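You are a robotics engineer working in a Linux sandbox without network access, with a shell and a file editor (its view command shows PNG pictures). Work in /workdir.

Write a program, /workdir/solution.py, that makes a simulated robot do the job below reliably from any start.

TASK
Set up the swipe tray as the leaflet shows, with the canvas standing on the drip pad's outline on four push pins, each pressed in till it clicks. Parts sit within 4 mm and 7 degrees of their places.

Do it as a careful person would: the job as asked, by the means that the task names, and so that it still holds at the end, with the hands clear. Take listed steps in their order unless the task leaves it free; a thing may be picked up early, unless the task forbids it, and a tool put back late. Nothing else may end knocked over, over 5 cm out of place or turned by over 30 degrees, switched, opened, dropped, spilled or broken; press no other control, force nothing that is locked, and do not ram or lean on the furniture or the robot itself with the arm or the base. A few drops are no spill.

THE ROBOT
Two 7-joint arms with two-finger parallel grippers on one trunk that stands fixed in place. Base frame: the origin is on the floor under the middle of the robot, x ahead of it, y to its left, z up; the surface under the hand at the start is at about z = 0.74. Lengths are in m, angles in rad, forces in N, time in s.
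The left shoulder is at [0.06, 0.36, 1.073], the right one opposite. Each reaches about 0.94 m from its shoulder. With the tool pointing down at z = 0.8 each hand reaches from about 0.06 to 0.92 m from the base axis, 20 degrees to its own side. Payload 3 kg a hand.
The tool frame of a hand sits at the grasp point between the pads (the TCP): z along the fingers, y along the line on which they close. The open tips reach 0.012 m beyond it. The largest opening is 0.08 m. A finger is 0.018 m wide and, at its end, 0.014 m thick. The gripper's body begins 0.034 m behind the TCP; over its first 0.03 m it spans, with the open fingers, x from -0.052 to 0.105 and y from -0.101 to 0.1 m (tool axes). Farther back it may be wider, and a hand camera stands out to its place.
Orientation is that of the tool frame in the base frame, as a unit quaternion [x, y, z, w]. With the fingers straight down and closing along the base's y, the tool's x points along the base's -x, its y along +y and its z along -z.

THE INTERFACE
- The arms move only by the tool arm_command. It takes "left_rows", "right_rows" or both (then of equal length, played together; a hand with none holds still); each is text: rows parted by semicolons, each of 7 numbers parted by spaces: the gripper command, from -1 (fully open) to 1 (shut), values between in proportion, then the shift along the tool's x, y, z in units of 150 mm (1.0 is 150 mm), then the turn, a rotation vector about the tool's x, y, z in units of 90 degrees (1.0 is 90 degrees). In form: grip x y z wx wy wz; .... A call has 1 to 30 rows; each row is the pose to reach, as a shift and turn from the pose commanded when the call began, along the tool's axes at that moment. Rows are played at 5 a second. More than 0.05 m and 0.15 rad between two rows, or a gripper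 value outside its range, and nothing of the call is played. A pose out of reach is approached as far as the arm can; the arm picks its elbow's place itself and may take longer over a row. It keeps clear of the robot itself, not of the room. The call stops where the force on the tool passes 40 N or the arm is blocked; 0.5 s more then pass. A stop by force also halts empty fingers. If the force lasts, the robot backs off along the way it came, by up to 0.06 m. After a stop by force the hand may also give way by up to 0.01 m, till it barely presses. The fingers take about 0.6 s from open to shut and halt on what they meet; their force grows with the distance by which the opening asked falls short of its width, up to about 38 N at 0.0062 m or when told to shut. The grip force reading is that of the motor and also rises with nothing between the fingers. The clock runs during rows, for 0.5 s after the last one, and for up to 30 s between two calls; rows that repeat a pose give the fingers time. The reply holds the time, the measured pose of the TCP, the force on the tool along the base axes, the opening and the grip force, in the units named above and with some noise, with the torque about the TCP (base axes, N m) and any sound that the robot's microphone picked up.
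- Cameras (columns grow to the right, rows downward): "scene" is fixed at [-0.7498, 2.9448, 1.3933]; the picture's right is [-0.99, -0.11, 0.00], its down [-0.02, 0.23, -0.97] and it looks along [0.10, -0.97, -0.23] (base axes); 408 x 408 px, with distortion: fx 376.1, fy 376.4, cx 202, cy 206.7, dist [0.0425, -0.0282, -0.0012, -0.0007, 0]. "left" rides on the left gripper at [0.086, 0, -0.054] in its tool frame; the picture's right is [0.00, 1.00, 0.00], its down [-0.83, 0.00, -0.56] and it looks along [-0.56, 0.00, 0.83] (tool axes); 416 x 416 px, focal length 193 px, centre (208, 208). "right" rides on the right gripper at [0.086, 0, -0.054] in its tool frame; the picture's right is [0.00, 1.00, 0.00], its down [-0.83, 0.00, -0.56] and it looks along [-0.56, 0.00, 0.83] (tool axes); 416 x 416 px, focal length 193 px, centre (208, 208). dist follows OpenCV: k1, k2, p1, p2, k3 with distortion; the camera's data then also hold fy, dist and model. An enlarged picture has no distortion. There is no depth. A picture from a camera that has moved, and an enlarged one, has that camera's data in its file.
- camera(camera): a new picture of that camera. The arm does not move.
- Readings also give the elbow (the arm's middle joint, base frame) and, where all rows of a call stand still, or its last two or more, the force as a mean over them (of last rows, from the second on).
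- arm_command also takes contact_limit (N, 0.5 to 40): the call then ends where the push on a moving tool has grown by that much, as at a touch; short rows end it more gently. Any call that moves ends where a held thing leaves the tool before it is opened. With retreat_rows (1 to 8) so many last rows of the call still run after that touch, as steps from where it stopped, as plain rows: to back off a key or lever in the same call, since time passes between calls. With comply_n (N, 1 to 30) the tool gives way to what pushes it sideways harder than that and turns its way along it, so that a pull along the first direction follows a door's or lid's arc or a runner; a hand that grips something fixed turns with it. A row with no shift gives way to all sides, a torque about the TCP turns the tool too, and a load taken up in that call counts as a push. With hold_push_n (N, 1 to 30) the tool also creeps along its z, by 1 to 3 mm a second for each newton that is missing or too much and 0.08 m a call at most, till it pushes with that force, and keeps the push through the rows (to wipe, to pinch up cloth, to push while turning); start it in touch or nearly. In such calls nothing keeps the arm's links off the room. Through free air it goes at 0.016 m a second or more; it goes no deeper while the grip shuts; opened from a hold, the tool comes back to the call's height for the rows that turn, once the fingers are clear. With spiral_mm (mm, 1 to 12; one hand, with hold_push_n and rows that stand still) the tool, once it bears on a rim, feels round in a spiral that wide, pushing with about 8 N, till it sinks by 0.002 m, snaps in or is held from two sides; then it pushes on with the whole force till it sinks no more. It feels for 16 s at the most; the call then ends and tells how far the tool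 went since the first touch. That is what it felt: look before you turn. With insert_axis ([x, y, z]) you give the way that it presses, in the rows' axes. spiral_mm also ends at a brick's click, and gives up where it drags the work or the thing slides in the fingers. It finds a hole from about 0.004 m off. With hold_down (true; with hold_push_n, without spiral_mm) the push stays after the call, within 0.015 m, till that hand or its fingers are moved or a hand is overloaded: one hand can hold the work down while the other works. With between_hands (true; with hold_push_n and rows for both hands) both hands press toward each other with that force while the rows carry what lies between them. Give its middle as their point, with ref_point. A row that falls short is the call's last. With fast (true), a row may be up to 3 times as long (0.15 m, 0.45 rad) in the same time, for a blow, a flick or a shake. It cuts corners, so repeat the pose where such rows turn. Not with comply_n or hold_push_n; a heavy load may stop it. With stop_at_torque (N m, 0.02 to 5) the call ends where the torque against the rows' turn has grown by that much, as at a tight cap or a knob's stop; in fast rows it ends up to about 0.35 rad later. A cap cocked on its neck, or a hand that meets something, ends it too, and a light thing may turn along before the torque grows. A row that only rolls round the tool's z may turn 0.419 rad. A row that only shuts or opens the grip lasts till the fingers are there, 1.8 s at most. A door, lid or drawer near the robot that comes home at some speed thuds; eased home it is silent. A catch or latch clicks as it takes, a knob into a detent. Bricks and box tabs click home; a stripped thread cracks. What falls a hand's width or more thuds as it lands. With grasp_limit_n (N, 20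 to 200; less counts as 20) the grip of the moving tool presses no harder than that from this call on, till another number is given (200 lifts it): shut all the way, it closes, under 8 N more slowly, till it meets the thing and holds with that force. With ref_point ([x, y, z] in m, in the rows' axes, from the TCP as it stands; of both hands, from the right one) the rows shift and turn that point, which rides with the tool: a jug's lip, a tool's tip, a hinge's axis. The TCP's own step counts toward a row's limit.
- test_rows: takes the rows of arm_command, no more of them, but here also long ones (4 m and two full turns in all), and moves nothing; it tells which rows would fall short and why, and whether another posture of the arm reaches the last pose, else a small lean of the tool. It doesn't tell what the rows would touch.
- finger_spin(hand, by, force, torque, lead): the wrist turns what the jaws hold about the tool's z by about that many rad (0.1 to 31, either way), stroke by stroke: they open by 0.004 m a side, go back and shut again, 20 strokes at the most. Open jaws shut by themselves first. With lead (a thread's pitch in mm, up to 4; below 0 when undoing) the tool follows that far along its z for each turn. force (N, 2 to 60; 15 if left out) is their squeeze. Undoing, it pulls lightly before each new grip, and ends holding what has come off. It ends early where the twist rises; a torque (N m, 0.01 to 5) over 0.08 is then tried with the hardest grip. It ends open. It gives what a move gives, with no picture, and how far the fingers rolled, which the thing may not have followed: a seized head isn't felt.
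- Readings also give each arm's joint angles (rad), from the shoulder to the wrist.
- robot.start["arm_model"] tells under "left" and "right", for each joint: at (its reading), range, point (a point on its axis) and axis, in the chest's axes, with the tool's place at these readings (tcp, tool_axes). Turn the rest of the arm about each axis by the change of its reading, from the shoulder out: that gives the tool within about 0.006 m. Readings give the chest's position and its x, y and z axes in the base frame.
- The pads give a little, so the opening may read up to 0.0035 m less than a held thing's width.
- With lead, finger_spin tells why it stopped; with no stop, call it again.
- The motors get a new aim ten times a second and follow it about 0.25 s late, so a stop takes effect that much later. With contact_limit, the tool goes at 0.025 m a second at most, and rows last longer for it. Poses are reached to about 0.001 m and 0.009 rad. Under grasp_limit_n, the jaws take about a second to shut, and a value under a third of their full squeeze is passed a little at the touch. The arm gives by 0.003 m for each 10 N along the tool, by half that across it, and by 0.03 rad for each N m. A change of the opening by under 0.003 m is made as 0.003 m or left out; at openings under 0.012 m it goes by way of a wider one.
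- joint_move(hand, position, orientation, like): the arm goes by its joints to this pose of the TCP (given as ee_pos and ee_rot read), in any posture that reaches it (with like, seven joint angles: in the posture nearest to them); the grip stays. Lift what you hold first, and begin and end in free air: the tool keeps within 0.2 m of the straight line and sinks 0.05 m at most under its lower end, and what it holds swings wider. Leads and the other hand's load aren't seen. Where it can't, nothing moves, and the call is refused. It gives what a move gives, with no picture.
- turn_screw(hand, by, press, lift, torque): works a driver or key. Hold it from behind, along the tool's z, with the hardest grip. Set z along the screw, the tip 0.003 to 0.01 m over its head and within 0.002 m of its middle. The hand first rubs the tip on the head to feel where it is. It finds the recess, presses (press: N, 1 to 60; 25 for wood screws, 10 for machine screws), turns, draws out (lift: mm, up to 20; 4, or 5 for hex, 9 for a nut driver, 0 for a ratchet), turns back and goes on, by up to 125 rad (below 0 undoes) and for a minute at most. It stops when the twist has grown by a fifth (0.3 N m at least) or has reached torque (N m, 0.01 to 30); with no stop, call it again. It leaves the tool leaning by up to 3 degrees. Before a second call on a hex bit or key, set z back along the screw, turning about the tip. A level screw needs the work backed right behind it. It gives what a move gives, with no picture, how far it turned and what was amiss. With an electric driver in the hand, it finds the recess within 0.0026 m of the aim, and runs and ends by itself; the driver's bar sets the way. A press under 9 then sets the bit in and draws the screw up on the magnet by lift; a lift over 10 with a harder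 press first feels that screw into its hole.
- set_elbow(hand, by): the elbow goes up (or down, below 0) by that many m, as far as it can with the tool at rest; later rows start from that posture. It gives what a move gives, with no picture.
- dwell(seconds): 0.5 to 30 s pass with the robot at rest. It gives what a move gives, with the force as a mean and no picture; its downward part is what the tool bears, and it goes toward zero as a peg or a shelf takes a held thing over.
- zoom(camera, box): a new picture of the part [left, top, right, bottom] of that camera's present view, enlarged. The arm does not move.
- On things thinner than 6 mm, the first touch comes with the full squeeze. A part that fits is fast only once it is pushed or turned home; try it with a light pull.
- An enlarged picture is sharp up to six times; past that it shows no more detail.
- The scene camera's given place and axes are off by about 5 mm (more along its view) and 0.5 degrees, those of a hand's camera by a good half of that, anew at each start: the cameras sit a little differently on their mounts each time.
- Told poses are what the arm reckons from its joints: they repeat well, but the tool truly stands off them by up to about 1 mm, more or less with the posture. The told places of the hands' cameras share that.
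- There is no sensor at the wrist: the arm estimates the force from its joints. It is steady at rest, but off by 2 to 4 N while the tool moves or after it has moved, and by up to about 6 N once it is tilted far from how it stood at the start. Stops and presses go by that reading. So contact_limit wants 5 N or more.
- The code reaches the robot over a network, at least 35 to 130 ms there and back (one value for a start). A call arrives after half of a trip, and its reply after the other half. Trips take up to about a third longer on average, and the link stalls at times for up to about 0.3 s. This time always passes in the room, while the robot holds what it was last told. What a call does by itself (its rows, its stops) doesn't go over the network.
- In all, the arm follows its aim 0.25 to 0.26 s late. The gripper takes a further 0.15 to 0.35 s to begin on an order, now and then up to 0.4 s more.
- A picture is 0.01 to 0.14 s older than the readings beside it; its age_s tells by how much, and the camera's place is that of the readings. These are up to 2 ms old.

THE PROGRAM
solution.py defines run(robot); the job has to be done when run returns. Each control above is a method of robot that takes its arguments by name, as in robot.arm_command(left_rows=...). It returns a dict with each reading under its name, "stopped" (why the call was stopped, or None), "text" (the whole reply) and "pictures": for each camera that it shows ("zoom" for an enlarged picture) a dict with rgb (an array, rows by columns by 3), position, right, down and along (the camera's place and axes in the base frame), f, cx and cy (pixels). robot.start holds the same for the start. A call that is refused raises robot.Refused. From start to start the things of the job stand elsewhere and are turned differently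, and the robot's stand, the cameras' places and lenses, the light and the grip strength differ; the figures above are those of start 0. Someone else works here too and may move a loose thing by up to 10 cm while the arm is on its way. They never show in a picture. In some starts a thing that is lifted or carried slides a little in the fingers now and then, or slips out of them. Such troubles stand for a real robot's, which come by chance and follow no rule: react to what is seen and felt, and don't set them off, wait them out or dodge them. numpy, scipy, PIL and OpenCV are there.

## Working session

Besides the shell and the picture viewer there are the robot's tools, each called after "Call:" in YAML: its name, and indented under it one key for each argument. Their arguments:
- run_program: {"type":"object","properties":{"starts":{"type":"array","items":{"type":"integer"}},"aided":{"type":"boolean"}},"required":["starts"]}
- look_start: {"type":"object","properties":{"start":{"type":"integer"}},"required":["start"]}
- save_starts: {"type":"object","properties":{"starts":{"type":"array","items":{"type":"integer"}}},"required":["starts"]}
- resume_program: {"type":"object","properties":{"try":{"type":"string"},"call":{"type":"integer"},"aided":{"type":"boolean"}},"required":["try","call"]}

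Start 0 reads:
time: 0.0
left_ee_pos: [0.5406, 0.3151, 1.0285]
left_ee_rot: [0.001, 1.0, 0.0, 0.001]
left_wrist_force: [0.0, 0.0, 0.0]
left_wrist_torque: [0.0, 0.0, 0.0]
left_grip_width: 0.0801
left_gripper_force: 0.0
left_joint angles: [0.03, -0.143, 0.063, 2.349, 0.01, 0.934, 0.084]
left_elbow: [0.096, 0.3541, 1.3981]
right_ee_pos: [0.6036, -0.2476, 1.0132]
right_ee_rot: [0.0, 1.0, 0.002, 0.001]
right_wrist_force: [0.0, 0.0, 0.0]
right_wrist_torque: [0.0, 0.0, 0.0]
right_grip_width: 0.0801
right_gripper_force: 0.1
right_joint angles: [0.12, 0.082, 0.084, 2.122, -0.005, 0.934, 0.208]
right_elbow: [0.1671, -0.3399, 1.381]
chest position: [-0.0, -0.0002, 1.073]
chest axes: [[1.0, 0.0004, 0.0], [-0.0004, 1.0, 0.0], [0.0, 0.0, 1.0]]
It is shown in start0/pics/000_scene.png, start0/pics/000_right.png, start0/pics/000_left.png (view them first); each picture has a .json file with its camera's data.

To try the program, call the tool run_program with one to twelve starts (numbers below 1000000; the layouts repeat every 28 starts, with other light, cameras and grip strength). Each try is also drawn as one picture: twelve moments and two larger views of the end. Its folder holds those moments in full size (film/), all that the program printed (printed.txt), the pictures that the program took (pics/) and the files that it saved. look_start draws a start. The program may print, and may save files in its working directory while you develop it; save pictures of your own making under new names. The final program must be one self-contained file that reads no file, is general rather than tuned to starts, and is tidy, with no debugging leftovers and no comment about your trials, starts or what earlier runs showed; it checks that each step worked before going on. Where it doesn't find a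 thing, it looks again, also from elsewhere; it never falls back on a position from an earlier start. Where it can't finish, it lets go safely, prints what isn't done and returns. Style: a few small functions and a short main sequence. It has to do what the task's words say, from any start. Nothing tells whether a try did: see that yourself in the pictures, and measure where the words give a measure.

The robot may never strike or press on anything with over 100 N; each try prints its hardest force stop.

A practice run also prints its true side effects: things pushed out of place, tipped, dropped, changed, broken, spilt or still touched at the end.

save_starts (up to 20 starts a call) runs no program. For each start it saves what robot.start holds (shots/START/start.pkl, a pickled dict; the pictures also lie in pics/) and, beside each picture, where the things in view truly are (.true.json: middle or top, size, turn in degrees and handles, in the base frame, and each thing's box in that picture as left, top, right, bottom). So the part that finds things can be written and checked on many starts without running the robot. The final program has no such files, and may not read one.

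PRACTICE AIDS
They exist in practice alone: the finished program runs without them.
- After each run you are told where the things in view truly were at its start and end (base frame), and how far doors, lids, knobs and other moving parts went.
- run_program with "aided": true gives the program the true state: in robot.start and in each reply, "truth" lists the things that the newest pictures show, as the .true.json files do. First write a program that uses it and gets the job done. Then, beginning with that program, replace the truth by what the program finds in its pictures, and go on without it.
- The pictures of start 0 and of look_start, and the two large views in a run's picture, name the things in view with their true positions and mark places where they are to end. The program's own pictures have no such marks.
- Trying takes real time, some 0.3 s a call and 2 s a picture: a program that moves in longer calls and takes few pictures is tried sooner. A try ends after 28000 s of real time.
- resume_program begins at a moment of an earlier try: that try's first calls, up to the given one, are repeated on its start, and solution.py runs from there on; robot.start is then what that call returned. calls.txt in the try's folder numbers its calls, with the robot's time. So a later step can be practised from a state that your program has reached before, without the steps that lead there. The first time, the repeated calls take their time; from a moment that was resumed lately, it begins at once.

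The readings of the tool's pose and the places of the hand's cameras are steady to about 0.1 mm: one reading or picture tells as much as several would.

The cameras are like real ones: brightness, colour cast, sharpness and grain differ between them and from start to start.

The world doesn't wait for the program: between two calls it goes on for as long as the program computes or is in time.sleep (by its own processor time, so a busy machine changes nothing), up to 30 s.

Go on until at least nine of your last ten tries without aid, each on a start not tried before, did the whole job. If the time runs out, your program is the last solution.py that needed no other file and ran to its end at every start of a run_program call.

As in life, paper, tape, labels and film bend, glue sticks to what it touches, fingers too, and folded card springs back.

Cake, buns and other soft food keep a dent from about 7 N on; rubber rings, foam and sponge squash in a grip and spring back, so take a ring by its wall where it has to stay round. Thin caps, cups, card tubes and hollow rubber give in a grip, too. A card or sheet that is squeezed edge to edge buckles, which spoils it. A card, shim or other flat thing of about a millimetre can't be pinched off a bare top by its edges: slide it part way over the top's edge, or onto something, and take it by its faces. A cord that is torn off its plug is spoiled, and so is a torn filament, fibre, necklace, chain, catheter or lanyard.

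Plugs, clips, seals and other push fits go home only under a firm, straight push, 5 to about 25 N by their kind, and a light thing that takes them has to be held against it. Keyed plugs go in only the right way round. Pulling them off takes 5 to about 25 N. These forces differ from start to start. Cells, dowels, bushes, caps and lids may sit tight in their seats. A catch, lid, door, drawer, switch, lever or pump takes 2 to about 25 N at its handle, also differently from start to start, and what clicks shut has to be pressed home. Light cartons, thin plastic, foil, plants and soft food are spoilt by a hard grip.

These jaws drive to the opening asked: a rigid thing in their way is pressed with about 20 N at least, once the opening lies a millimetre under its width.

```bash
cd /workdir; ls -laR . | head -50; cat start0/pics/*.json
```

```text
.:
total 16
drwxr-xr-x  4 agent agent 4096 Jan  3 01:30 .
drwxr-xr-x 22 root  root  4096 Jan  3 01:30 ..
drwxr-xr-x  2 agent agent 4096 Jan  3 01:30 pics
drwxr-xr-x  3 agent agent 4096 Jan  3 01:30 start0

./pics:
total 8
drwxr-xr-x 2 agent agent 4096 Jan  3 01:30 .
drwxr-xr-x 4 agent agent 4096 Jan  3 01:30 ..

./start0:
total 12
drwxr-xr-x 3 agent agent 4096 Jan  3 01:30 .
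drwxr-xr-x 4 agent agent 4096 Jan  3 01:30 ..
drwxr-xr-x 2 agent agent 4096 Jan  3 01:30 pics

./start0/pics:
total 780
drwxr-xr-x 2 agent agent   4096 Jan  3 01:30 .
drwxr-xr-x 3 agent agent   4096 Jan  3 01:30 ..
-rw-r--r-- 1 agent agent    192 Jan  1  1970 000_left.json
-rw-r--r-- 1 agent agent 268322 Jan  1  1970 000_left.png
-rw-r--r-- 1 agent agent    193 Jan  1  1970 000_right.json
-rw-r--r-- 1 agent agent 235177 Jan  1  1970 000_right.png
-rw-r--r-- 1 agent agent    279 Jan  1  1970 000_scene.json
-rw-r--r-- 1 agent agent 268036 Jan  1  1970 000_scene.png
{"position": [0.4541, 0.3144, 1.0827], "right": [0.0032, 1.0, -0.0], "down": [0.827, -0.0026, 0.5621], "along": [0.5621, -0.0018, -0.827], "f": 193.2, "cx": 208.0, "cy": 208.0, "age_s": 0.034}{"position": [0.5173, -0.2487, 1.0684], "right": [0.002, 1.0, 0.0031], "down": [0.8264, -0.0033, 0.563], "along": [0.563, 0.0015, -0.8264], "f": 193.2, "cx": 208.0, "cy": 208.0, "age_s": 0.036}{"position": [-0.7498, 2.9448, 1.3933], "right": [-0.9944, -0.1055, 0.0], "down": [-0.0242, 0.2279, -0.9734], "along": [0.1027, -0.968, -0.2292], "f": 376.1, "cx": 202.0, "cy": 206.7, "fy": 376.4, "dist": [0.0425, -0.0282, -0.0012, -0.0007, 0], "model": "radial", "age_s": 0.112}
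```

View /workdir/start0/pics/000_scene.png

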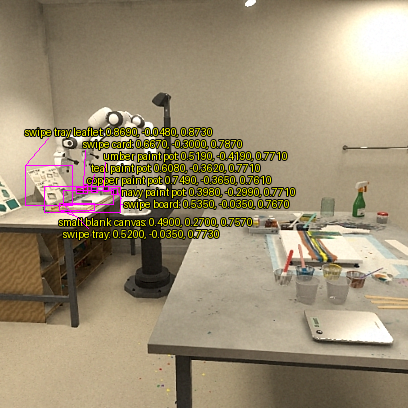

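View /workdir/start0/pics/000_right.png

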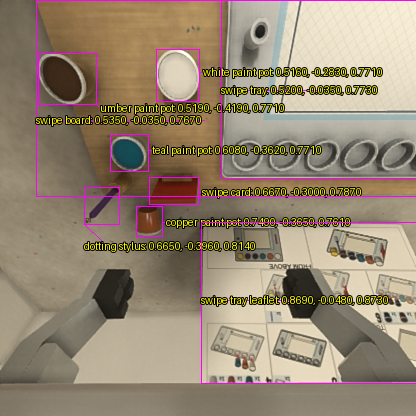

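View /workdir/start0/pics/000_left.png

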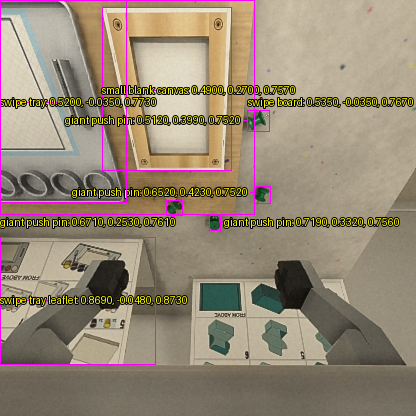

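Call:
save_starts:
  starts: [0,1,2,3,4,5,6,7,8,9,10,11,12,13,14,15,16,17,18,19]

```text
shots/0: start.pkl, pics/000_scene.true.json, pics/000_right.true.json, pics/000_left.true.json
shots/1: start.pkl, pics/000_scene.true.json, pics/000_right.true.json, pics/000_left.true.json
shots/2: start.pkl, pics/000_scene.true.json, pics/000_right.true.json, pics/000_left.true.json
shots/3: start.pkl, pics/000_scene.true.json, pics/000_right.true.json, pics/000_left.true.json
shots/4: start.pkl, pics/000_scene.true.json, pics/000_right.true.json, pics/000_left.true.json
shots/5: start.pkl, pics/000_scene.true.json, pics/000_right.true.json, pics/000_left.true.json
shots/6: start.pkl, pics/000_scene.true.json, pics/000_right.true.json, pics/000_left.true.json
shots/7: start.pkl, pics/000_scene.true.json, pics/000_right.true.json, pics/000_left.true.json
shots/8: start.pkl, pics/000_scene.true.json, pics/000_right.true.json, pics/000_left.true.json
shots/9: start.pkl, pics/000_scene.true.json, pics/000_right.true.json, pics/000_left.true.json
shots/10: start.pkl, pics/000_scene.true.json, pics/000_right.true.json, pics/000_left.true.json
shots/11: start.pkl, pics/000_scene.true.json, pics/000_right.true.json, pics/000_left.true.json
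shots/12: start.pkl, pics/000_scene.true.json, pics/000_right.true.json, pics/000_left.true.json
shots/13: start.pkl, pics/000_scene.true.json, pics/000_right.true.json, pics/000_left.true.json
shots/14: start.pkl, pics/000_scene.true.json, pics/000_right.true.json, pics/000_left.true.json
shots/15: start.pkl, pics/000_scene.true.json, pics/000_right.true.json, pics/000_left.true.json
shots/16: start.pkl, pics/000_scene.true.json, pics/000_right.true.json, pics/000_left.true.json
shots/17: start.pkl, pics/000_scene.true.json, pics/000_right.true.json, pics/000_left.true.json
shots/18: start.pkl, pics/000_scene.true.json, pics/000_right.true.json, pics/000_left.true.json
shots/19: start.pkl, pics/000_scene.true.json, pics/000_right.true.json, pics/000_left.true.json
```

Call:
save_starts:
  starts: [20,21,22,23,24,25,26,27]

```text
shots/20: start.pkl, pics/000_scene.true.json, pics/000_right.true.json, pics/000_left.true.json
shots/21: start.pkl, pics/000_scene.true.json, pics/000_right.true.json, pics/000_left.true.json
shots/22: start.pkl, pics/000_scene.true.json, pics/000_right.true.json, pics/000_left.true.json
shots/23: start.pkl, pics/000_scene.true.json, pics/000_right.true.json, pics/000_left.true.json
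shots/24: start.pkl, pics/000_scene.true.json, pics/000_right.true.json, pics/000_left.true.json
shots/25: start.pkl, pics/000_scene.true.json, pics/000_right.true.json, pics/000_left.true.json
shots/26: start.pkl, pics/000_scene.true.json, pics/000_right.true.json, pics/000_left.true.json
shots/27: start.pkl, pics/000_scene.true.json, pics/000_right.true.json, pics/000_left.true.json
```

Call:
look_start:
  start: 1

```text
time: 0.0
left_ee_pos: [0.5318, 0.2493, 1.0706]
left_ee_rot: [-0.003, 1.0, -0.001, -0.001]
left_wrist_force: [0.0, 0.0, 0.0]
left_wrist_torque: [0.0, 0.0, 0.0]
left_grip_width: 0.0802
left_gripper_force: 0.2
left_joint angles: [0.124, -0.185, 0.103, 2.279, 0.024, 1.047, 0.22]
left_elbow: [0.0811, 0.3489, 1.3991]
right_ee_pos: [0.5785, -0.3136, 1.0694]
right_ee_rot: [0.0, 1.0, 0.001, 0.001]
right_wrist_force: [0.0, 0.0, 0.0]
right_wrist_torque: [0.0, 0.0, 0.0]
right_grip_width: 0.0802
right_gripper_force: 0.1
right_joint angles: [0.049, -0.079, 0.038, 2.168, 0.005, 1.051, 0.086]
right_elbow: [0.117, -0.354, 1.3949]
chest position: [-0.0, 0.0002, 1.0729]
chest axes: [[1.0, 0.0004, 0.0], [-0.0004, 1.0, 0.0], [0.0, 0.0, 1.0]]
pictures: runs/003_start1/pics/000_scene.png, runs/003_start1/pics/000_right.png, runs/003_start1/pics/000_left.png
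```

```bash
cd /workdir; ls -R shots/0; cat shots/0/pics/*.true.json; python3 -c "
import pickle
d=pickle.load(open('shots/0/start.pkl','rb'))
for k,v in d.items():
    if k=='pictures':
        for c,p in v.items(): print(c,{a:(b if a!='rgb' else b.shape) for a,b in p.items()})
    else: print(k,v)
"; nproc; free -g; python3 -c "import cv2,scipy,numpy,sys;print(cv2.__version__,scipy.__version__,numpy.__version__,sys.version)"; pip list 2>/dev/null
```

```text
shots/0:
pics
start.pkl

shots/0/pics:
000_left.json
000_left.png
000_left.true.json
000_right.json
000_right.png
000_right.true.json
000_scene.json
000_scene.png
000_scene.true.json
{"time_s": 0.0, "things": [{"name": "small blank canvas", "centre": [0.49, 0.27, 0.757], "size": [0.203, 0.152, 0.017], "yaw": 0.0, "tilt": 0, "foot_top_z": [0.749, 0.766], "box": [102, 7, 231, 170]}, {"name": "white paint pot", "centre": [0.516, -0.283, 0.771], "size": [0.05, 0.05, 0.045], "yaw": 25.0, "tilt": 0, "foot_top_z": [0.749, 0.794]}, {"name": "copper paint pot", "centre": [0.749, -0.365, 0.761], "size": [0.05, 0.05, 0.045], "yaw": 46.0, "tilt": 80, "foot_top_z": [0.728, 0.794]}, {"name": "teal paint pot", "centre": [0.608, -0.362, 0.771], "size": [0.05, 0.05, 0.045], "yaw": -77.0, "tilt": 0, "foot_top_z": [0.749, 0.794]}, {"name": "navy paint pot", "centre": [0.398, -0.299, 0.771], "size": [0.05, 0.05, 0.045], "yaw": -76.0, "tilt": 0, "foot_top_z": [0.749, 0.794]}, {"name": "umber paint pot", "centre": [0.519, -0.419, 0.771], "size": [0.05, 0.05, 0.045], "yaw": 114.0, "tilt": 0, "foot_top_z": [0.749, 0.794]}, {"name": "swipe card", "centre": [0.667, -0.3, 0.787], "size": [0.008, 0.07, 0.076], "yaw": 0.0, "tilt": 3, "foot_top_z": [0.749, 0.825]}, {"name": "dotting stylus", "centre": [0.665, -0.396, 0.814], "size": [0.009, 0.009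, 0.13], "yaw": -90.0, "tilt": 1, "foot_top_z": [0.749, 0.879]}, {"name": "giant push pin", "centre": [0.512, 0.399, 0.752], "size": [0.025, 0.025, 0.033], "yaw": 14.0, "tilt": 94, "foot_top_z": [0.735, 0.768], "box": [247, 110, 269, 131]}, {"name": "giant push pin", "centre": [0.652, 0.423, 0.752], "size": [0.025, 0.025, 0.033], "yaw": 70.0, "tilt": 94, "foot_top_z": [0.733, 0.77], "box": [254, 186, 270, 203]}, {"name": "giant push pin", "centre": [0.671, 0.253, 0.761], "size": [0.025, 0.025, 0.033], "yaw": -122.0, "tilt": 94, "foot_top_z": [0.744, 0.777], "box": [166, 200, 182, 215]}, {"name": "giant push pin", "centre": [0.719, 0.332, 0.756], "size": [0.025, 0.025, 0.033], "yaw": -25.0, "tilt": 180, "foot_top_z": [0.74, 0.773], "box": [209, 215, 220, 230]}, {"name": "swipe tray", "centre": [0.52, -0.035, 0.773], "size": [0.38, 0.28, 0.049], "yaw": -90.0, "tilt": 0, "foot_top_z": [0.749, 0.798], "box": [0, 0, 126, 202]}, {"name": "swipe board", "centre": [0.535, -0.035, 0.767], "size": [0.82, 0.33, 0.054], "yaw": -90.0, "tilt": 0, "foot_top_z": [0.74, 0.794], "box": [0, 0, 254, 214]}, {"name": "swipe tray leaflet", "centre": [0.869, -0.048, 0.873], "size": [0.42, 0.193, 0.265], "yaw": -91.0, "tilt": 0, "foot_top_z": [0.74, 1.005], "box": [0, 237, 155, 364]}]}{"time_s": 0.0, "things": [{"name": "small blank canvas", "centre": [0.49, 0.27, 0.757], "size": [0.203, 0.152, 0.017], "yaw": 0.0, "tilt": 0, "foot_top_z": [0.749, 0.766]}, {"name": "white paint pot", "centre": [0.516, -0.283, 0.771], "size": [0.05, 0.05, 0.045], "yaw": 25.0, "tilt": 0, "foot_top_z": [0.749, 0.794], "box": [156, 49, 199, 101]}, {"name": "copper paint pot", "centre": [0.749, -0.365, 0.761], "size": [0.05, 0.05, 0.045], "yaw": 46.0, "tilt": 80, "foot_top_z": [0.728, 0.794], "box": [136, 206, 162, 236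]}, {"name": "teal paint pot", "centre": [0.608, -0.362, 0.771], "size": [0.05, 0.05, 0.045], "yaw": -77.0, "tilt": 0, "foot_top_z": [0.749, 0.794], "box": [110, 134, 148, 171]}, {"name": "navy paint pot", "centre": [0.398, -0.299, 0.771], "size": [0.05, 0.05, 0.045], "yaw": -76.0, "tilt": 0, "foot_top_z": [0.749, 0.794]}, {"name": "umber paint pot", "centre": [0.519, -0.419, 0.771], "size": [0.05, 0.05, 0.045], "yaw": 114.0, "tilt": 0, "foot_top_z": [0.749, 0.794], "box": [38, 53, 96, 104]}, {"name": "swipe card", "centre": [0.667, -0.3, 0.787], "size": [0.008, 0.07, 0.076], "yaw": 0.0, "tilt": 3, "foot_top_z": [0.749, 0.825], "box": [149, 177, 198, 204]}, {"name": "dotting stylus", "centre": [0.665, -0.396, 0.814], "size": [0.009, 0.009, 0.13], "yaw": -90.0, "tilt": 1, "foot_top_z": [0.749, 0.879], "box": [84, 187, 119, 224]}, {"name": "giant push pin", "centre": [0.512, 0.399, 0.752], "size": [0.025, 0.025, 0.033], "yaw": 14.0, "tilt": 94, "foot_top_z": [0.735, 0.768]}, {"name": "giant push pin", "centre": [0.652, 0.423, 0.752], "size": [0.025, 0.025, 0.033], "yaw": 70.0, "tilt": 94, "foot_top_z": [0.733, 0.77]}, {"name": "giant push pin", "centre": [0.671, 0.253, 0.761], "size": [0.025, 0.025, 0.033], "yaw": -122.0, "tilt": 94, "foot_top_z": [0.744, 0.777]}, {"name": "giant push pin", "centre": [0.719, 0.332, 0.756], "size": [0.025, 0.025, 0.033], "yaw": -25.0, "tilt": 180, "foot_top_z": [0.74, 0.773]}, {"name": "swipe tray", "centre": [0.52, -0.035, 0.773], "size": [0.38, 0.28, 0.049], "yaw": -90.0, "tilt": 0, "foot_top_z": [0.749, 0.798], "box": [221, 0, 416, 178]}, {"name": "swipe board", "centre": [0.535, -0.035, 0.767], "size": [0.82, 0.33, 0.054], "yaw": -90.0, "tilt": 0, "foot_top_z": [0.74, 0.794], "box": [36, 0, 416, 196]}, {"name": "swipe tray leaflet", "centre":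 [0.869, -0.048, 0.873], "size": [0.42, 0.193, 0.265], "yaw": -91.0, "tilt": 0, "foot_top_z": [0.74, 1.005], "box": [201, 222, 416, 383]}]}{"time_s": 0.0, "things": [{"name": "small blank canvas", "centre": [0.49, 0.27, 0.757], "size": [0.203, 0.152, 0.017], "yaw": 0.0, "tilt": 0, "foot_top_z": [0.749, 0.766], "box": [59, 203, 94, 210]}, {"name": "white paint pot", "centre": [0.516, -0.283, 0.771], "size": [0.05, 0.05, 0.045], "yaw": 25.0, "tilt": 0, "foot_top_z": [0.749, 0.794]}, {"name": "copper paint pot", "centre": [0.749, -0.365, 0.761], "size": [0.05, 0.05, 0.045], "yaw": 46.0, "tilt": 80, "foot_top_z": [0.728, 0.794], "box": [76, 187, 83, 193]}, {"name": "teal paint pot", "centre": [0.608, -0.362, 0.771], "size": [0.05, 0.05, 0.045], "yaw": -77.0, "tilt": 0, "foot_top_z": [0.749, 0.794], "box": [91, 186, 97, 192]}, {"name": "navy paint pot", "centre": [0.398, -0.299, 0.771], "size": [0.05, 0.05, 0.045], "yaw": -76.0, "tilt": 0, "foot_top_z": [0.749, 0.794], "box": [111, 188, 117, 194]}, {"name": "umber paint pot", "centre": [0.519, -0.419, 0.771], "size": [0.05, 0.05, 0.045], "yaw": 114.0, "tilt": 0, "foot_top_z": [0.749, 0.794], "box": [103, 186, 108, 191]}, {"name": "swipe card", "centre": [0.667, -0.3, 0.787], "size": [0.008, 0.07, 0.076], "yaw": 0.0, "tilt": 3, "foot_top_z": [0.749, 0.825], "box": [83, 184, 87, 193]}, {"name": "dotting stylus", "centre": [0.665, -0.396, 0.814], "size": [0.009, 0.009, 0.13], "yaw": -90.0, "tilt": 1, "foot_top_z": [0.749, 0.879]}, {"name": "giant push pin", "centre": [0.512, 0.399, 0.752], "size": [0.025, 0.025, 0.033], "yaw": 14.0, "tilt": 94, "foot_top_z": [0.735, 0.768]}, {"name": "giant push pin", "centre": [0.652, 0.423, 0.752], "size": [0.025, 0.025, 0.033], "yaw": 70.0, "tilt": 94, "foot_top_z": [0.733, 0.77]}, {"name": "giant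 push pin", "centre": [0.671, 0.253, 0.761], "size": [0.025, 0.025, 0.033], "yaw": -122.0, "tilt": 94, "foot_top_z": [0.744, 0.777]}, {"name": "giant push pin", "centre": [0.719, 0.332, 0.756], "size": [0.025, 0.025, 0.033], "yaw": -25.0, "tilt": 180, "foot_top_z": [0.74, 0.773]}, {"name": "swipe tray", "centre": [0.52, -0.035, 0.773], "size": [0.38, 0.28, 0.049], "yaw": -90.0, "tilt": 0, "foot_top_z": [0.749, 0.798], "box": [63, 190, 113, 204]}, {"name": "swipe board", "centre": [0.535, -0.035, 0.767], "size": [0.82, 0.33, 0.054], "yaw": -90.0, "tilt": 0, "foot_top_z": [0.74, 0.794], "box": [44, 186, 120, 212]}, {"name": "swipe tray leaflet", "centre": [0.869, -0.048, 0.873], "size": [0.42, 0.193, 0.265], "yaw": -91.0, "tilt": 0, "foot_top_z": [0.74, 1.005], "box": [25, 165, 72, 205]}]}stopped None
text time: 0.0
left_ee_pos: [0.5406, 0.3151, 1.0285]
left_ee_rot: [0.001, 1.0, 0.0, 0.001]
left_wrist_force: [0.0, 0.0, 0.0]
left_wrist_torque: [0.0, 0.0, 0.0]
left_grip_width: 0.0801
left_gripper_force: 0.0
left_joint angles: [0.03, -0.143, 0.063, 2.349, 0.01, 0.934, 0.084]
left_elbow: [0.096, 0.3541, 1.3981]
right_ee_pos: [0.6036, -0.2476, 1.0132]
right_ee_rot: [0.0, 1.0, 0.002, 0.001]
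right_wrist_force: [0.0, 0.0, 0.0]
right_wrist_torque: [0.0, 0.0, 0.0]
right_grip_width: 0.0801
right_gripper_force: 0.1
right_joint angles: [0.12, 0.082, 0.084, 2.122, -0.005, 0.934, 0.208]
right_elbow: [0.1671, -0.3399, 1.381]
chest position: [-0.0, -0.0002, 1.073]
chest axes: [[1.0, 0.0004, 0.0], [-0.0004, 1.0, 0.0], [0.0, 0.0, 1.0]]
time 0.0
left_ee_pos [0.5406, 0.3151, 1.0285]
left_ee_rot [0.001, 1.0, 0.0, 0.001]
left_wrist_force [0.0, 0.0, 0.0]
left_wrist_torque [0.0, 0.0, 0.0]
left_grip_width 0.0801
left_gripper_force 0.0
left_joint angles [0.03, -0.143, 0.063, 2.349, 0.01, 0.934, 0.084]
left_elbow [0.096, 0.3541, 1.3981]
right_ee_pos [0.6036, -0.2476, 1.0132]
right_ee_rot [0.0, 1.0, 0.002, 0.001]
right_wrist_force [0.0, 0.0, 0.0]
right_wrist_torque [0.0, 0.0, 0.0]
right_grip_width 0.0801
right_gripper_force 0.1
right_joint angles [0.12, 0.082, 0.084, 2.122, -0.005, 0.934, 0.208]
right_elbow [0.1671, -0.3399, 1.381]
chest position [-0.0, -0.0002, 1.073]
chest axes [[1.0, 0.0004, 0.0], [-0.0004, 1.0, 0.0], [0.0, 0.0, 1.0]]
scene {'position': array([-0.7498,  2.9448,  1.3933]), 'right': array([-0.9944, -0.1055,  0.    ]), 'down': array([-0.0242,  0.2279, -0.9734]), 'along': array([ 0.1027, -0.968 , -0.2292]), 'f': 376.1, 'cx': 202.0, 'cy': 206.7, 'fy': 376.4, 'dist': array([ 0.0425, -0.0282, -0.0012, -0.0007,  0.    ]), 'model': 'radial', 'age_s': 0.112, 'rgb': (408, 408, 3)}
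right {'position': array([ 0.5173, -0.2487,  1.0684]), 'right': array([0.002 , 1.    , 0.0031]), 'down': array([ 0.8264, -0.0033,  0.563 ]), 'along': array([ 0.563 ,  0.0015, -0.8264]), 'f': 193.2, 'cx': 208.0, 'cy': 208.0, 'age_s': 0.036, 'rgb': (416, 416, 3)}
left {'position': array([0.4541, 0.3144, 1.0827]), 'right': array([ 0.0032,  1.    , -0.    ]), 'down': array([ 0.827 , -0.0026,  0.5621]), 'along': array([ 0.5621, -0.0018, -0.827 ]), 'f': 193.2, 'cx': 208.0, 'cy': 208.0, 'age_s': 0.034, 'rgb': (416, 416, 3)}
arm_model {'left': {'at': [0.03037, -0.14277, 0.06231, 2.34974, 0.01012, 0.93358, 0.08395], 'range': [[-2.86234, 2.86234], [-1.72788, 1.72788], [-2.86234, 2.86234], [0.10472, 3.03687], [-2.86234, 2.86234], [-0.57596, 3.12414], [-3.64774, 2.07694]], 'point': [[0.06, 0.36, 0.0], [0.06, 0.36, 0.0], [0.0151, 0.3614, 0.3128], [0.0964, 0.3538, 0.3245], [0.4528, 0.3223, 0.1626], [0.4528, 0.3223, 0.1626], [0.5406, 0.3149, 0.0557]], 'axis': [[0.0, 0.0, -1.0], [0.0303, 0.9995, 0.0], [0.1422, -0.0043, -0.9898], [0.0918, 0.9957, 0.0089], [-0.8013, 0.0686, 0.5943], [0.0858, 0.9963, 0.0007], [-0.0009, -0.0006, 1.0]], 'slides': [False, False, False, False, False, False, False], 'tcp': [0.5407, 0.3149, -0.0443], 'tool_axes': [[-1.0, 0.0021, -0.0009], [0.0021, 1.0, 0.0006], [0.0009, 0.0006, -1.0]]}, 'right': {'at': [0.12008, 0.0829, 0.08395, 2.12249, -0.00489, 0.93427, 0.20735], 'range': [[-2.86234, 2.86234], [-1.72788, 1.72788], [-2.86234, 2.86234], [0.10472, 3.03687], [-2.86234, 2.86234], [-0.57596, 3.12414], [-3.64774, 2.07694]], 'point': [[0.06, -0.36, 0.0], [0.06, -0.36, 0.0], [0.086, -0.3569, 0.3149], [0.1665, -0.3402, 0.3081], [0.517, -0.2666, 0.147], [0.517, -0.2666, 0.147], [0.6033, -0.2482, 0.0402]], 'axis': [[0.0, 0.0, 1.0], [-0.1198, 0.9928, 0.0], [0.0821, 0.0099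, 0.9966], [-0.2023, 0.9793, 0.0069], [0.788, 0.167, -0.5926], [-0.2052, 0.9787, 0.003], [0.0016, 0.0034, -1.0]], 'slides': [False, False, False, False, False, False, False], 'tcp': [0.6035, -0.2479, -0.0598], 'tool_axes': [[-1.0, 0.0007, -0.0016], [0.0007, 1.0, 0.0034], [0.0016, 0.0034, -1.0]]}}
2
               total        used        free      shared  buff/cache   available
Mem:               3           0           3           0           0           3
Swap:              0           0           0
4.12.0 1.16.1 2.3.5 3.13.15 (main, Aug  5 2026, 12:25:43) [GCC 15.3.0]
```

```bash
cd /workdir; cat > /tmp/m.py <<'E'
import cv2,numpy as np,sys
for k in range(0,28,6):
    rows=[]
    ims=[]
    for s in range(k,min(k+6,28)):
        im=np.hstack([cv2.imread(f'shots/{s}/pics/000_right.png'),cv2.imread(f'shots/{s}/pics/000_left.png')])
        cv2.putText(im,str(s),(5,405),0,1,(0,0,255),2)
        ims.append(im)
    while len(ims)<6: ims.append(ims[0]*0)
    cv2.imwrite(f'/tmp/ov{k}.png',np.vstack([np.hstack(ims[i:i+2]) for i in (0,2,4)]))
E
python3 /tmp/m.py
python3 -c "
import json
for s in range(28):
    print('--',s)
    seen=[]
    for c in ('left','right','scene'):
        for t in json.load(open(f'shots/{s}/pics/000_{c}.true.json'))['things']:
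            k=(t['name'],t['centre'])
            if k in seen: continue
            seen.append(k)
            print('  ',t['name'][:18],*t['centre'],'|',t['yaw'],t['tilt'], t['size'] if s<1 or 'canvas' in t['name'] else '')
" > /tmp/all.txt; head -120 /tmp/all.txt
```

```text
-- 0
   small blank canvas 0.49 0.27 0.757 | 0.0 0 [0.203, 0.152, 0.017]
   white paint pot 0.516 -0.283 0.771 | 25.0 0 [0.05, 0.05, 0.045]
   copper paint pot 0.749 -0.365 0.761 | 46.0 80 [0.05, 0.05, 0.045]
   teal paint pot 0.608 -0.362 0.771 | -77.0 0 [0.05, 0.05, 0.045]
   navy paint pot 0.398 -0.299 0.771 | -76.0 0 [0.05, 0.05, 0.045]
   umber paint pot 0.519 -0.419 0.771 | 114.0 0 [0.05, 0.05, 0.045]
   swipe card 0.667 -0.3 0.787 | 0.0 3 [0.008, 0.07, 0.076]
   dotting stylus 0.665 -0.396 0.814 | -90.0 1 [0.009, 0.009, 0.13]
   giant push pin 0.512 0.399 0.752 | 14.0 94 [0.025, 0.025, 0.033]
   giant push pin 0.652 0.423 0.752 | 70.0 94 [0.025, 0.025, 0.033]
   giant push pin 0.671 0.253 0.761 | -122.0 94 [0.025, 0.025, 0.033]
   giant push pin 0.719 0.332 0.756 | -25.0 180 [0.025, 0.025, 0.033]
   swipe tray 0.52 -0.035 0.773 | -90.0 0 [0.38, 0.28, 0.049]
   swipe board 0.535 -0.035 0.767 | -90.0 0 [0.82, 0.33, 0.054]
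   swipe tray leaflet 0.869 -0.048 0.873 | -91.0 0 [0.42, 0.193, 0.265]
-- 1
   small blank canvas 0.387 0.26 0.757 | -76.0 0 [0.203, 0.152, 0.017]
   white paint pot 0.294 -0.519 0.762 | 129.0 0 
   copper paint pot 0.405 -0.345 0.771 | -90.0 0 
   teal paint pot 0.51 -0.419 0.771 | 140.0 0 
   umber paint pot 0.413 -0.457 0.771 | 25.0 0 
   yellow paint pot 0.517 -0.54 0.761 | -176.0 80 
   swipe card 0.567 -0.35 0.787 | 0.0 3 
   dotting stylus 0.564 -0.446 0.814 | -90.0 1 
   giant push pin 0.609 0.352 0.756 | 61.0 180 
   giant push pin 0.545 0.243 0.768 | -90.0 0 
   giant push pin 0.662 0.154 0.752 | 118.0 94 
   giant push pin 0.508 0.365 0.756 | 116.0 180 
   swipe tray leaflet 0.76 -0.135 0.873 | -87.0 0 
   swipe board 0.435 -0.085 0.767 | -90.0 0 
   swipe tray 0.42 -0.085 0.773 | -90.0 0 
-- 2
   small blank canvas 0.43 0.257 0.757 | 177.0 0 [0.203, 0.152, 0.017]
   white paint pot 0.553 -0.274 0.771 | -72.0 0 
   copper paint pot 0.455 -0.295 0.771 | -90.0 0 
   teal paint pot 0.512 -0.364 0.771 | -172.0 0 
   navy paint pot 0.37 -0.295 0.771 | -90.0 0 
   umber paint pot 0.501 -0.496 0.761 | 174.0 80 
   yellow paint pot 0.423 -0.397 0.771 | 106.0 0 
   swipe card 0.617 -0.3 0.787 | 0.0 3 
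   dotting stylus 0.614 -0.396 0.814 | -90.0 1 
   giant push pin 0.701 0.261 0.752 | 10.0 94 
   giant push pin 0.568 0.316 0.761 | -35.0 94 
   giant push pin 0.673 0.021 0.752 | 1.0 94 
   giant push pin 0.633 0.331 0.761 | 173.0 94 
   swipe tray 0.47 -0.035 0.773 | -90.0 0 
   swipe board 0.485 -0.035 0.767 | -90.0 0 
   swipe tray leaflet 0.82 -0.046 0.873 | -92.0 0 
-- 3
   small blank canvas 0.371 0.348 0.757 | -100.0 0 [0.203, 0.152, 0.017]
   white paint pot 0.49 -0.295 0.771 | -90.0 0 
   copper paint pot 0.485 -0.387 0.771 | 61.0 0 
   teal paint pot 0.583 -0.492 0.761 | 8.0 80 
   navy paint pot 0.388 -0.28 0.771 | -91.0 0 
   yellow paint pot 0.32 -0.339 0.771 | -76.0 0 
   swipe card 0.567 -0.3 0.787 | 0.0 3 
   dotting stylus 0.564 -0.396 0.814 | -90.0 1 
   giant push pin 0.651 0.123 0.752 | 164.0 94 
   giant push pin 0.602 0.412 0.752 | 3.0 94 
   giant push pin 0.477 0.446 0.752 | 144.0 94 
   giant push pin 0.641 0.266 0.752 | 23.0 94 
   swipe tray leaflet 0.772 -0.074 0.873 | -102.0 0 
   swipe board 0.435 -0.035 0.767 | -90.0 0 
   swipe tray 0.42 -0.035 0.773 | -90.0 0 
-- 4
   small blank canvas 0.512 0.365 0.757 | -177.0 0 [0.203, 0.152, 0.017]
   white paint pot 0.59 -0.245 0.771 | -90.0 0 
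   copper paint pot 0.515 -0.26 0.771 | 52.0 0 
   teal paint pot 0.579 -0.372 0.771 | 129.0 0 
   navy paint pot 0.431 -0.263 0.771 | -76.0 0 
   umber paint pot 0.498 -0.381 0.771 | 81.0 0 
   yellow paint pot 0.402 -0.363 0.771 | -163.0 0 
   swipe card 0.667 -0.25 0.787 | 0.0 3 
   dotting stylus 0.664 -0.346 0.814 | -90.0 1 
   giant push pin 0.516 0.26 0.761 | 145.0 94 
   giant push pin 0.684 0.505 0.752 | -90.0 94 
   giant push pin 0.695 -0.01 0.761 | -28.0 94 
   giant push pin 0.72 0.077 0.756 | -27.0 180 
   swipe tray leaflet 0.848 -0.048 0.873 | -89.0 0 
   swipe tray 0.52 0.015 0.773 | -90.0 0 
   swipe board 0.535 0.015 0.767 | -90.0 0 
-- 5
   small blank canvas 0.488 0.456 0.757 | -60.0 0 [0.203, 0.152, 0.017]
   white paint pot 0.675 -0.342 0.762 | 175.0 80 
   copper paint pot 0.505 -0.145 0.771 | -90.0 0 
   teal paint pot 0.574 -0.276 0.771 | 31.0 0 
   navy paint pot 0.405 -0.155 0.771 | -155.0 0 
   umber paint pot 0.492 -0.275 0.771 | -23.0 0 
   yellow paint pot 0.396 -0.251 0.771 | -91.0 0 
   swipe card 0.667 -0.15 0.787 | 0.0 3 
   dotting stylus 0.664 -0.246 0.814 | -90.0 1 
   giant push pin 0.685 0.391 0.761 | 35.0 94 
   giant push pin 0.645 0.54 0.754 | 64.0 66 
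   giant push pin 0.759 0.53 0.752 | -118.0 94 
   giant push pin 0.692 0.274 0.761 | -176.0 94 
   swipe tray 0.52 0.115 0.773 | -90.0 0 
   swipe board 0.535 0.115 0.767 | -90.0 0 
   swipe tray leaflet 0.872 0.094 0.873 | -77.0 0 
-- 6
   small blank canvas 0.467 0.378 0.757 | -95.0 0 [0.203, 0.152, 0.017]
   white paint pot 0.655 -0.204 0.771 | 14.0 0 
   copper paint pot 0.555 -0.195 0.771 | -90.0 0 
   teal paint pot 0.439 -0.198 0.771 | 122.0 0 
   navy paint pot 0.517 -0.393 0.762 | 180.0 80 
   umber paint pot 0.555 -0.29 0.771 | -90.0 0 
   yellow paint pot 0.47 -0.273 0.771 | 176.0 0 
   swipe card 0.717 -0.2 0.787 | 0.0 3 
   dotting stylus 0.714 -0.296 0.814 | -90.0 1 
   giant push pin 0.587 0.491 0.752 | 130.0 94 
   giant push pin 0.591 0.292 0.761 | 81.0 94 
   giant push pin 0.742 0.294 0.761 | -61.0 94 
   giant push pin 0.62 0.383 0.761 | -41.0 94 
   swipe tray 0.57 0.065 0.773 | -90.0 0 
   swipe board 0.585 0.065 0.767 | -90.0 0 
   swipe tray leaflet 0.88 0.016 0.873 | -93.0 0 
-- 7
   small blank canvas 0.547 0.37 0.757 | -21.0 0 [0.203, 0.152, 0.017]
   white paint pot 0.796 -0.344 0.762 | -15.0 80 
   copper paint pot 0.51 -0.235 0.771 | -157.0 0 
```

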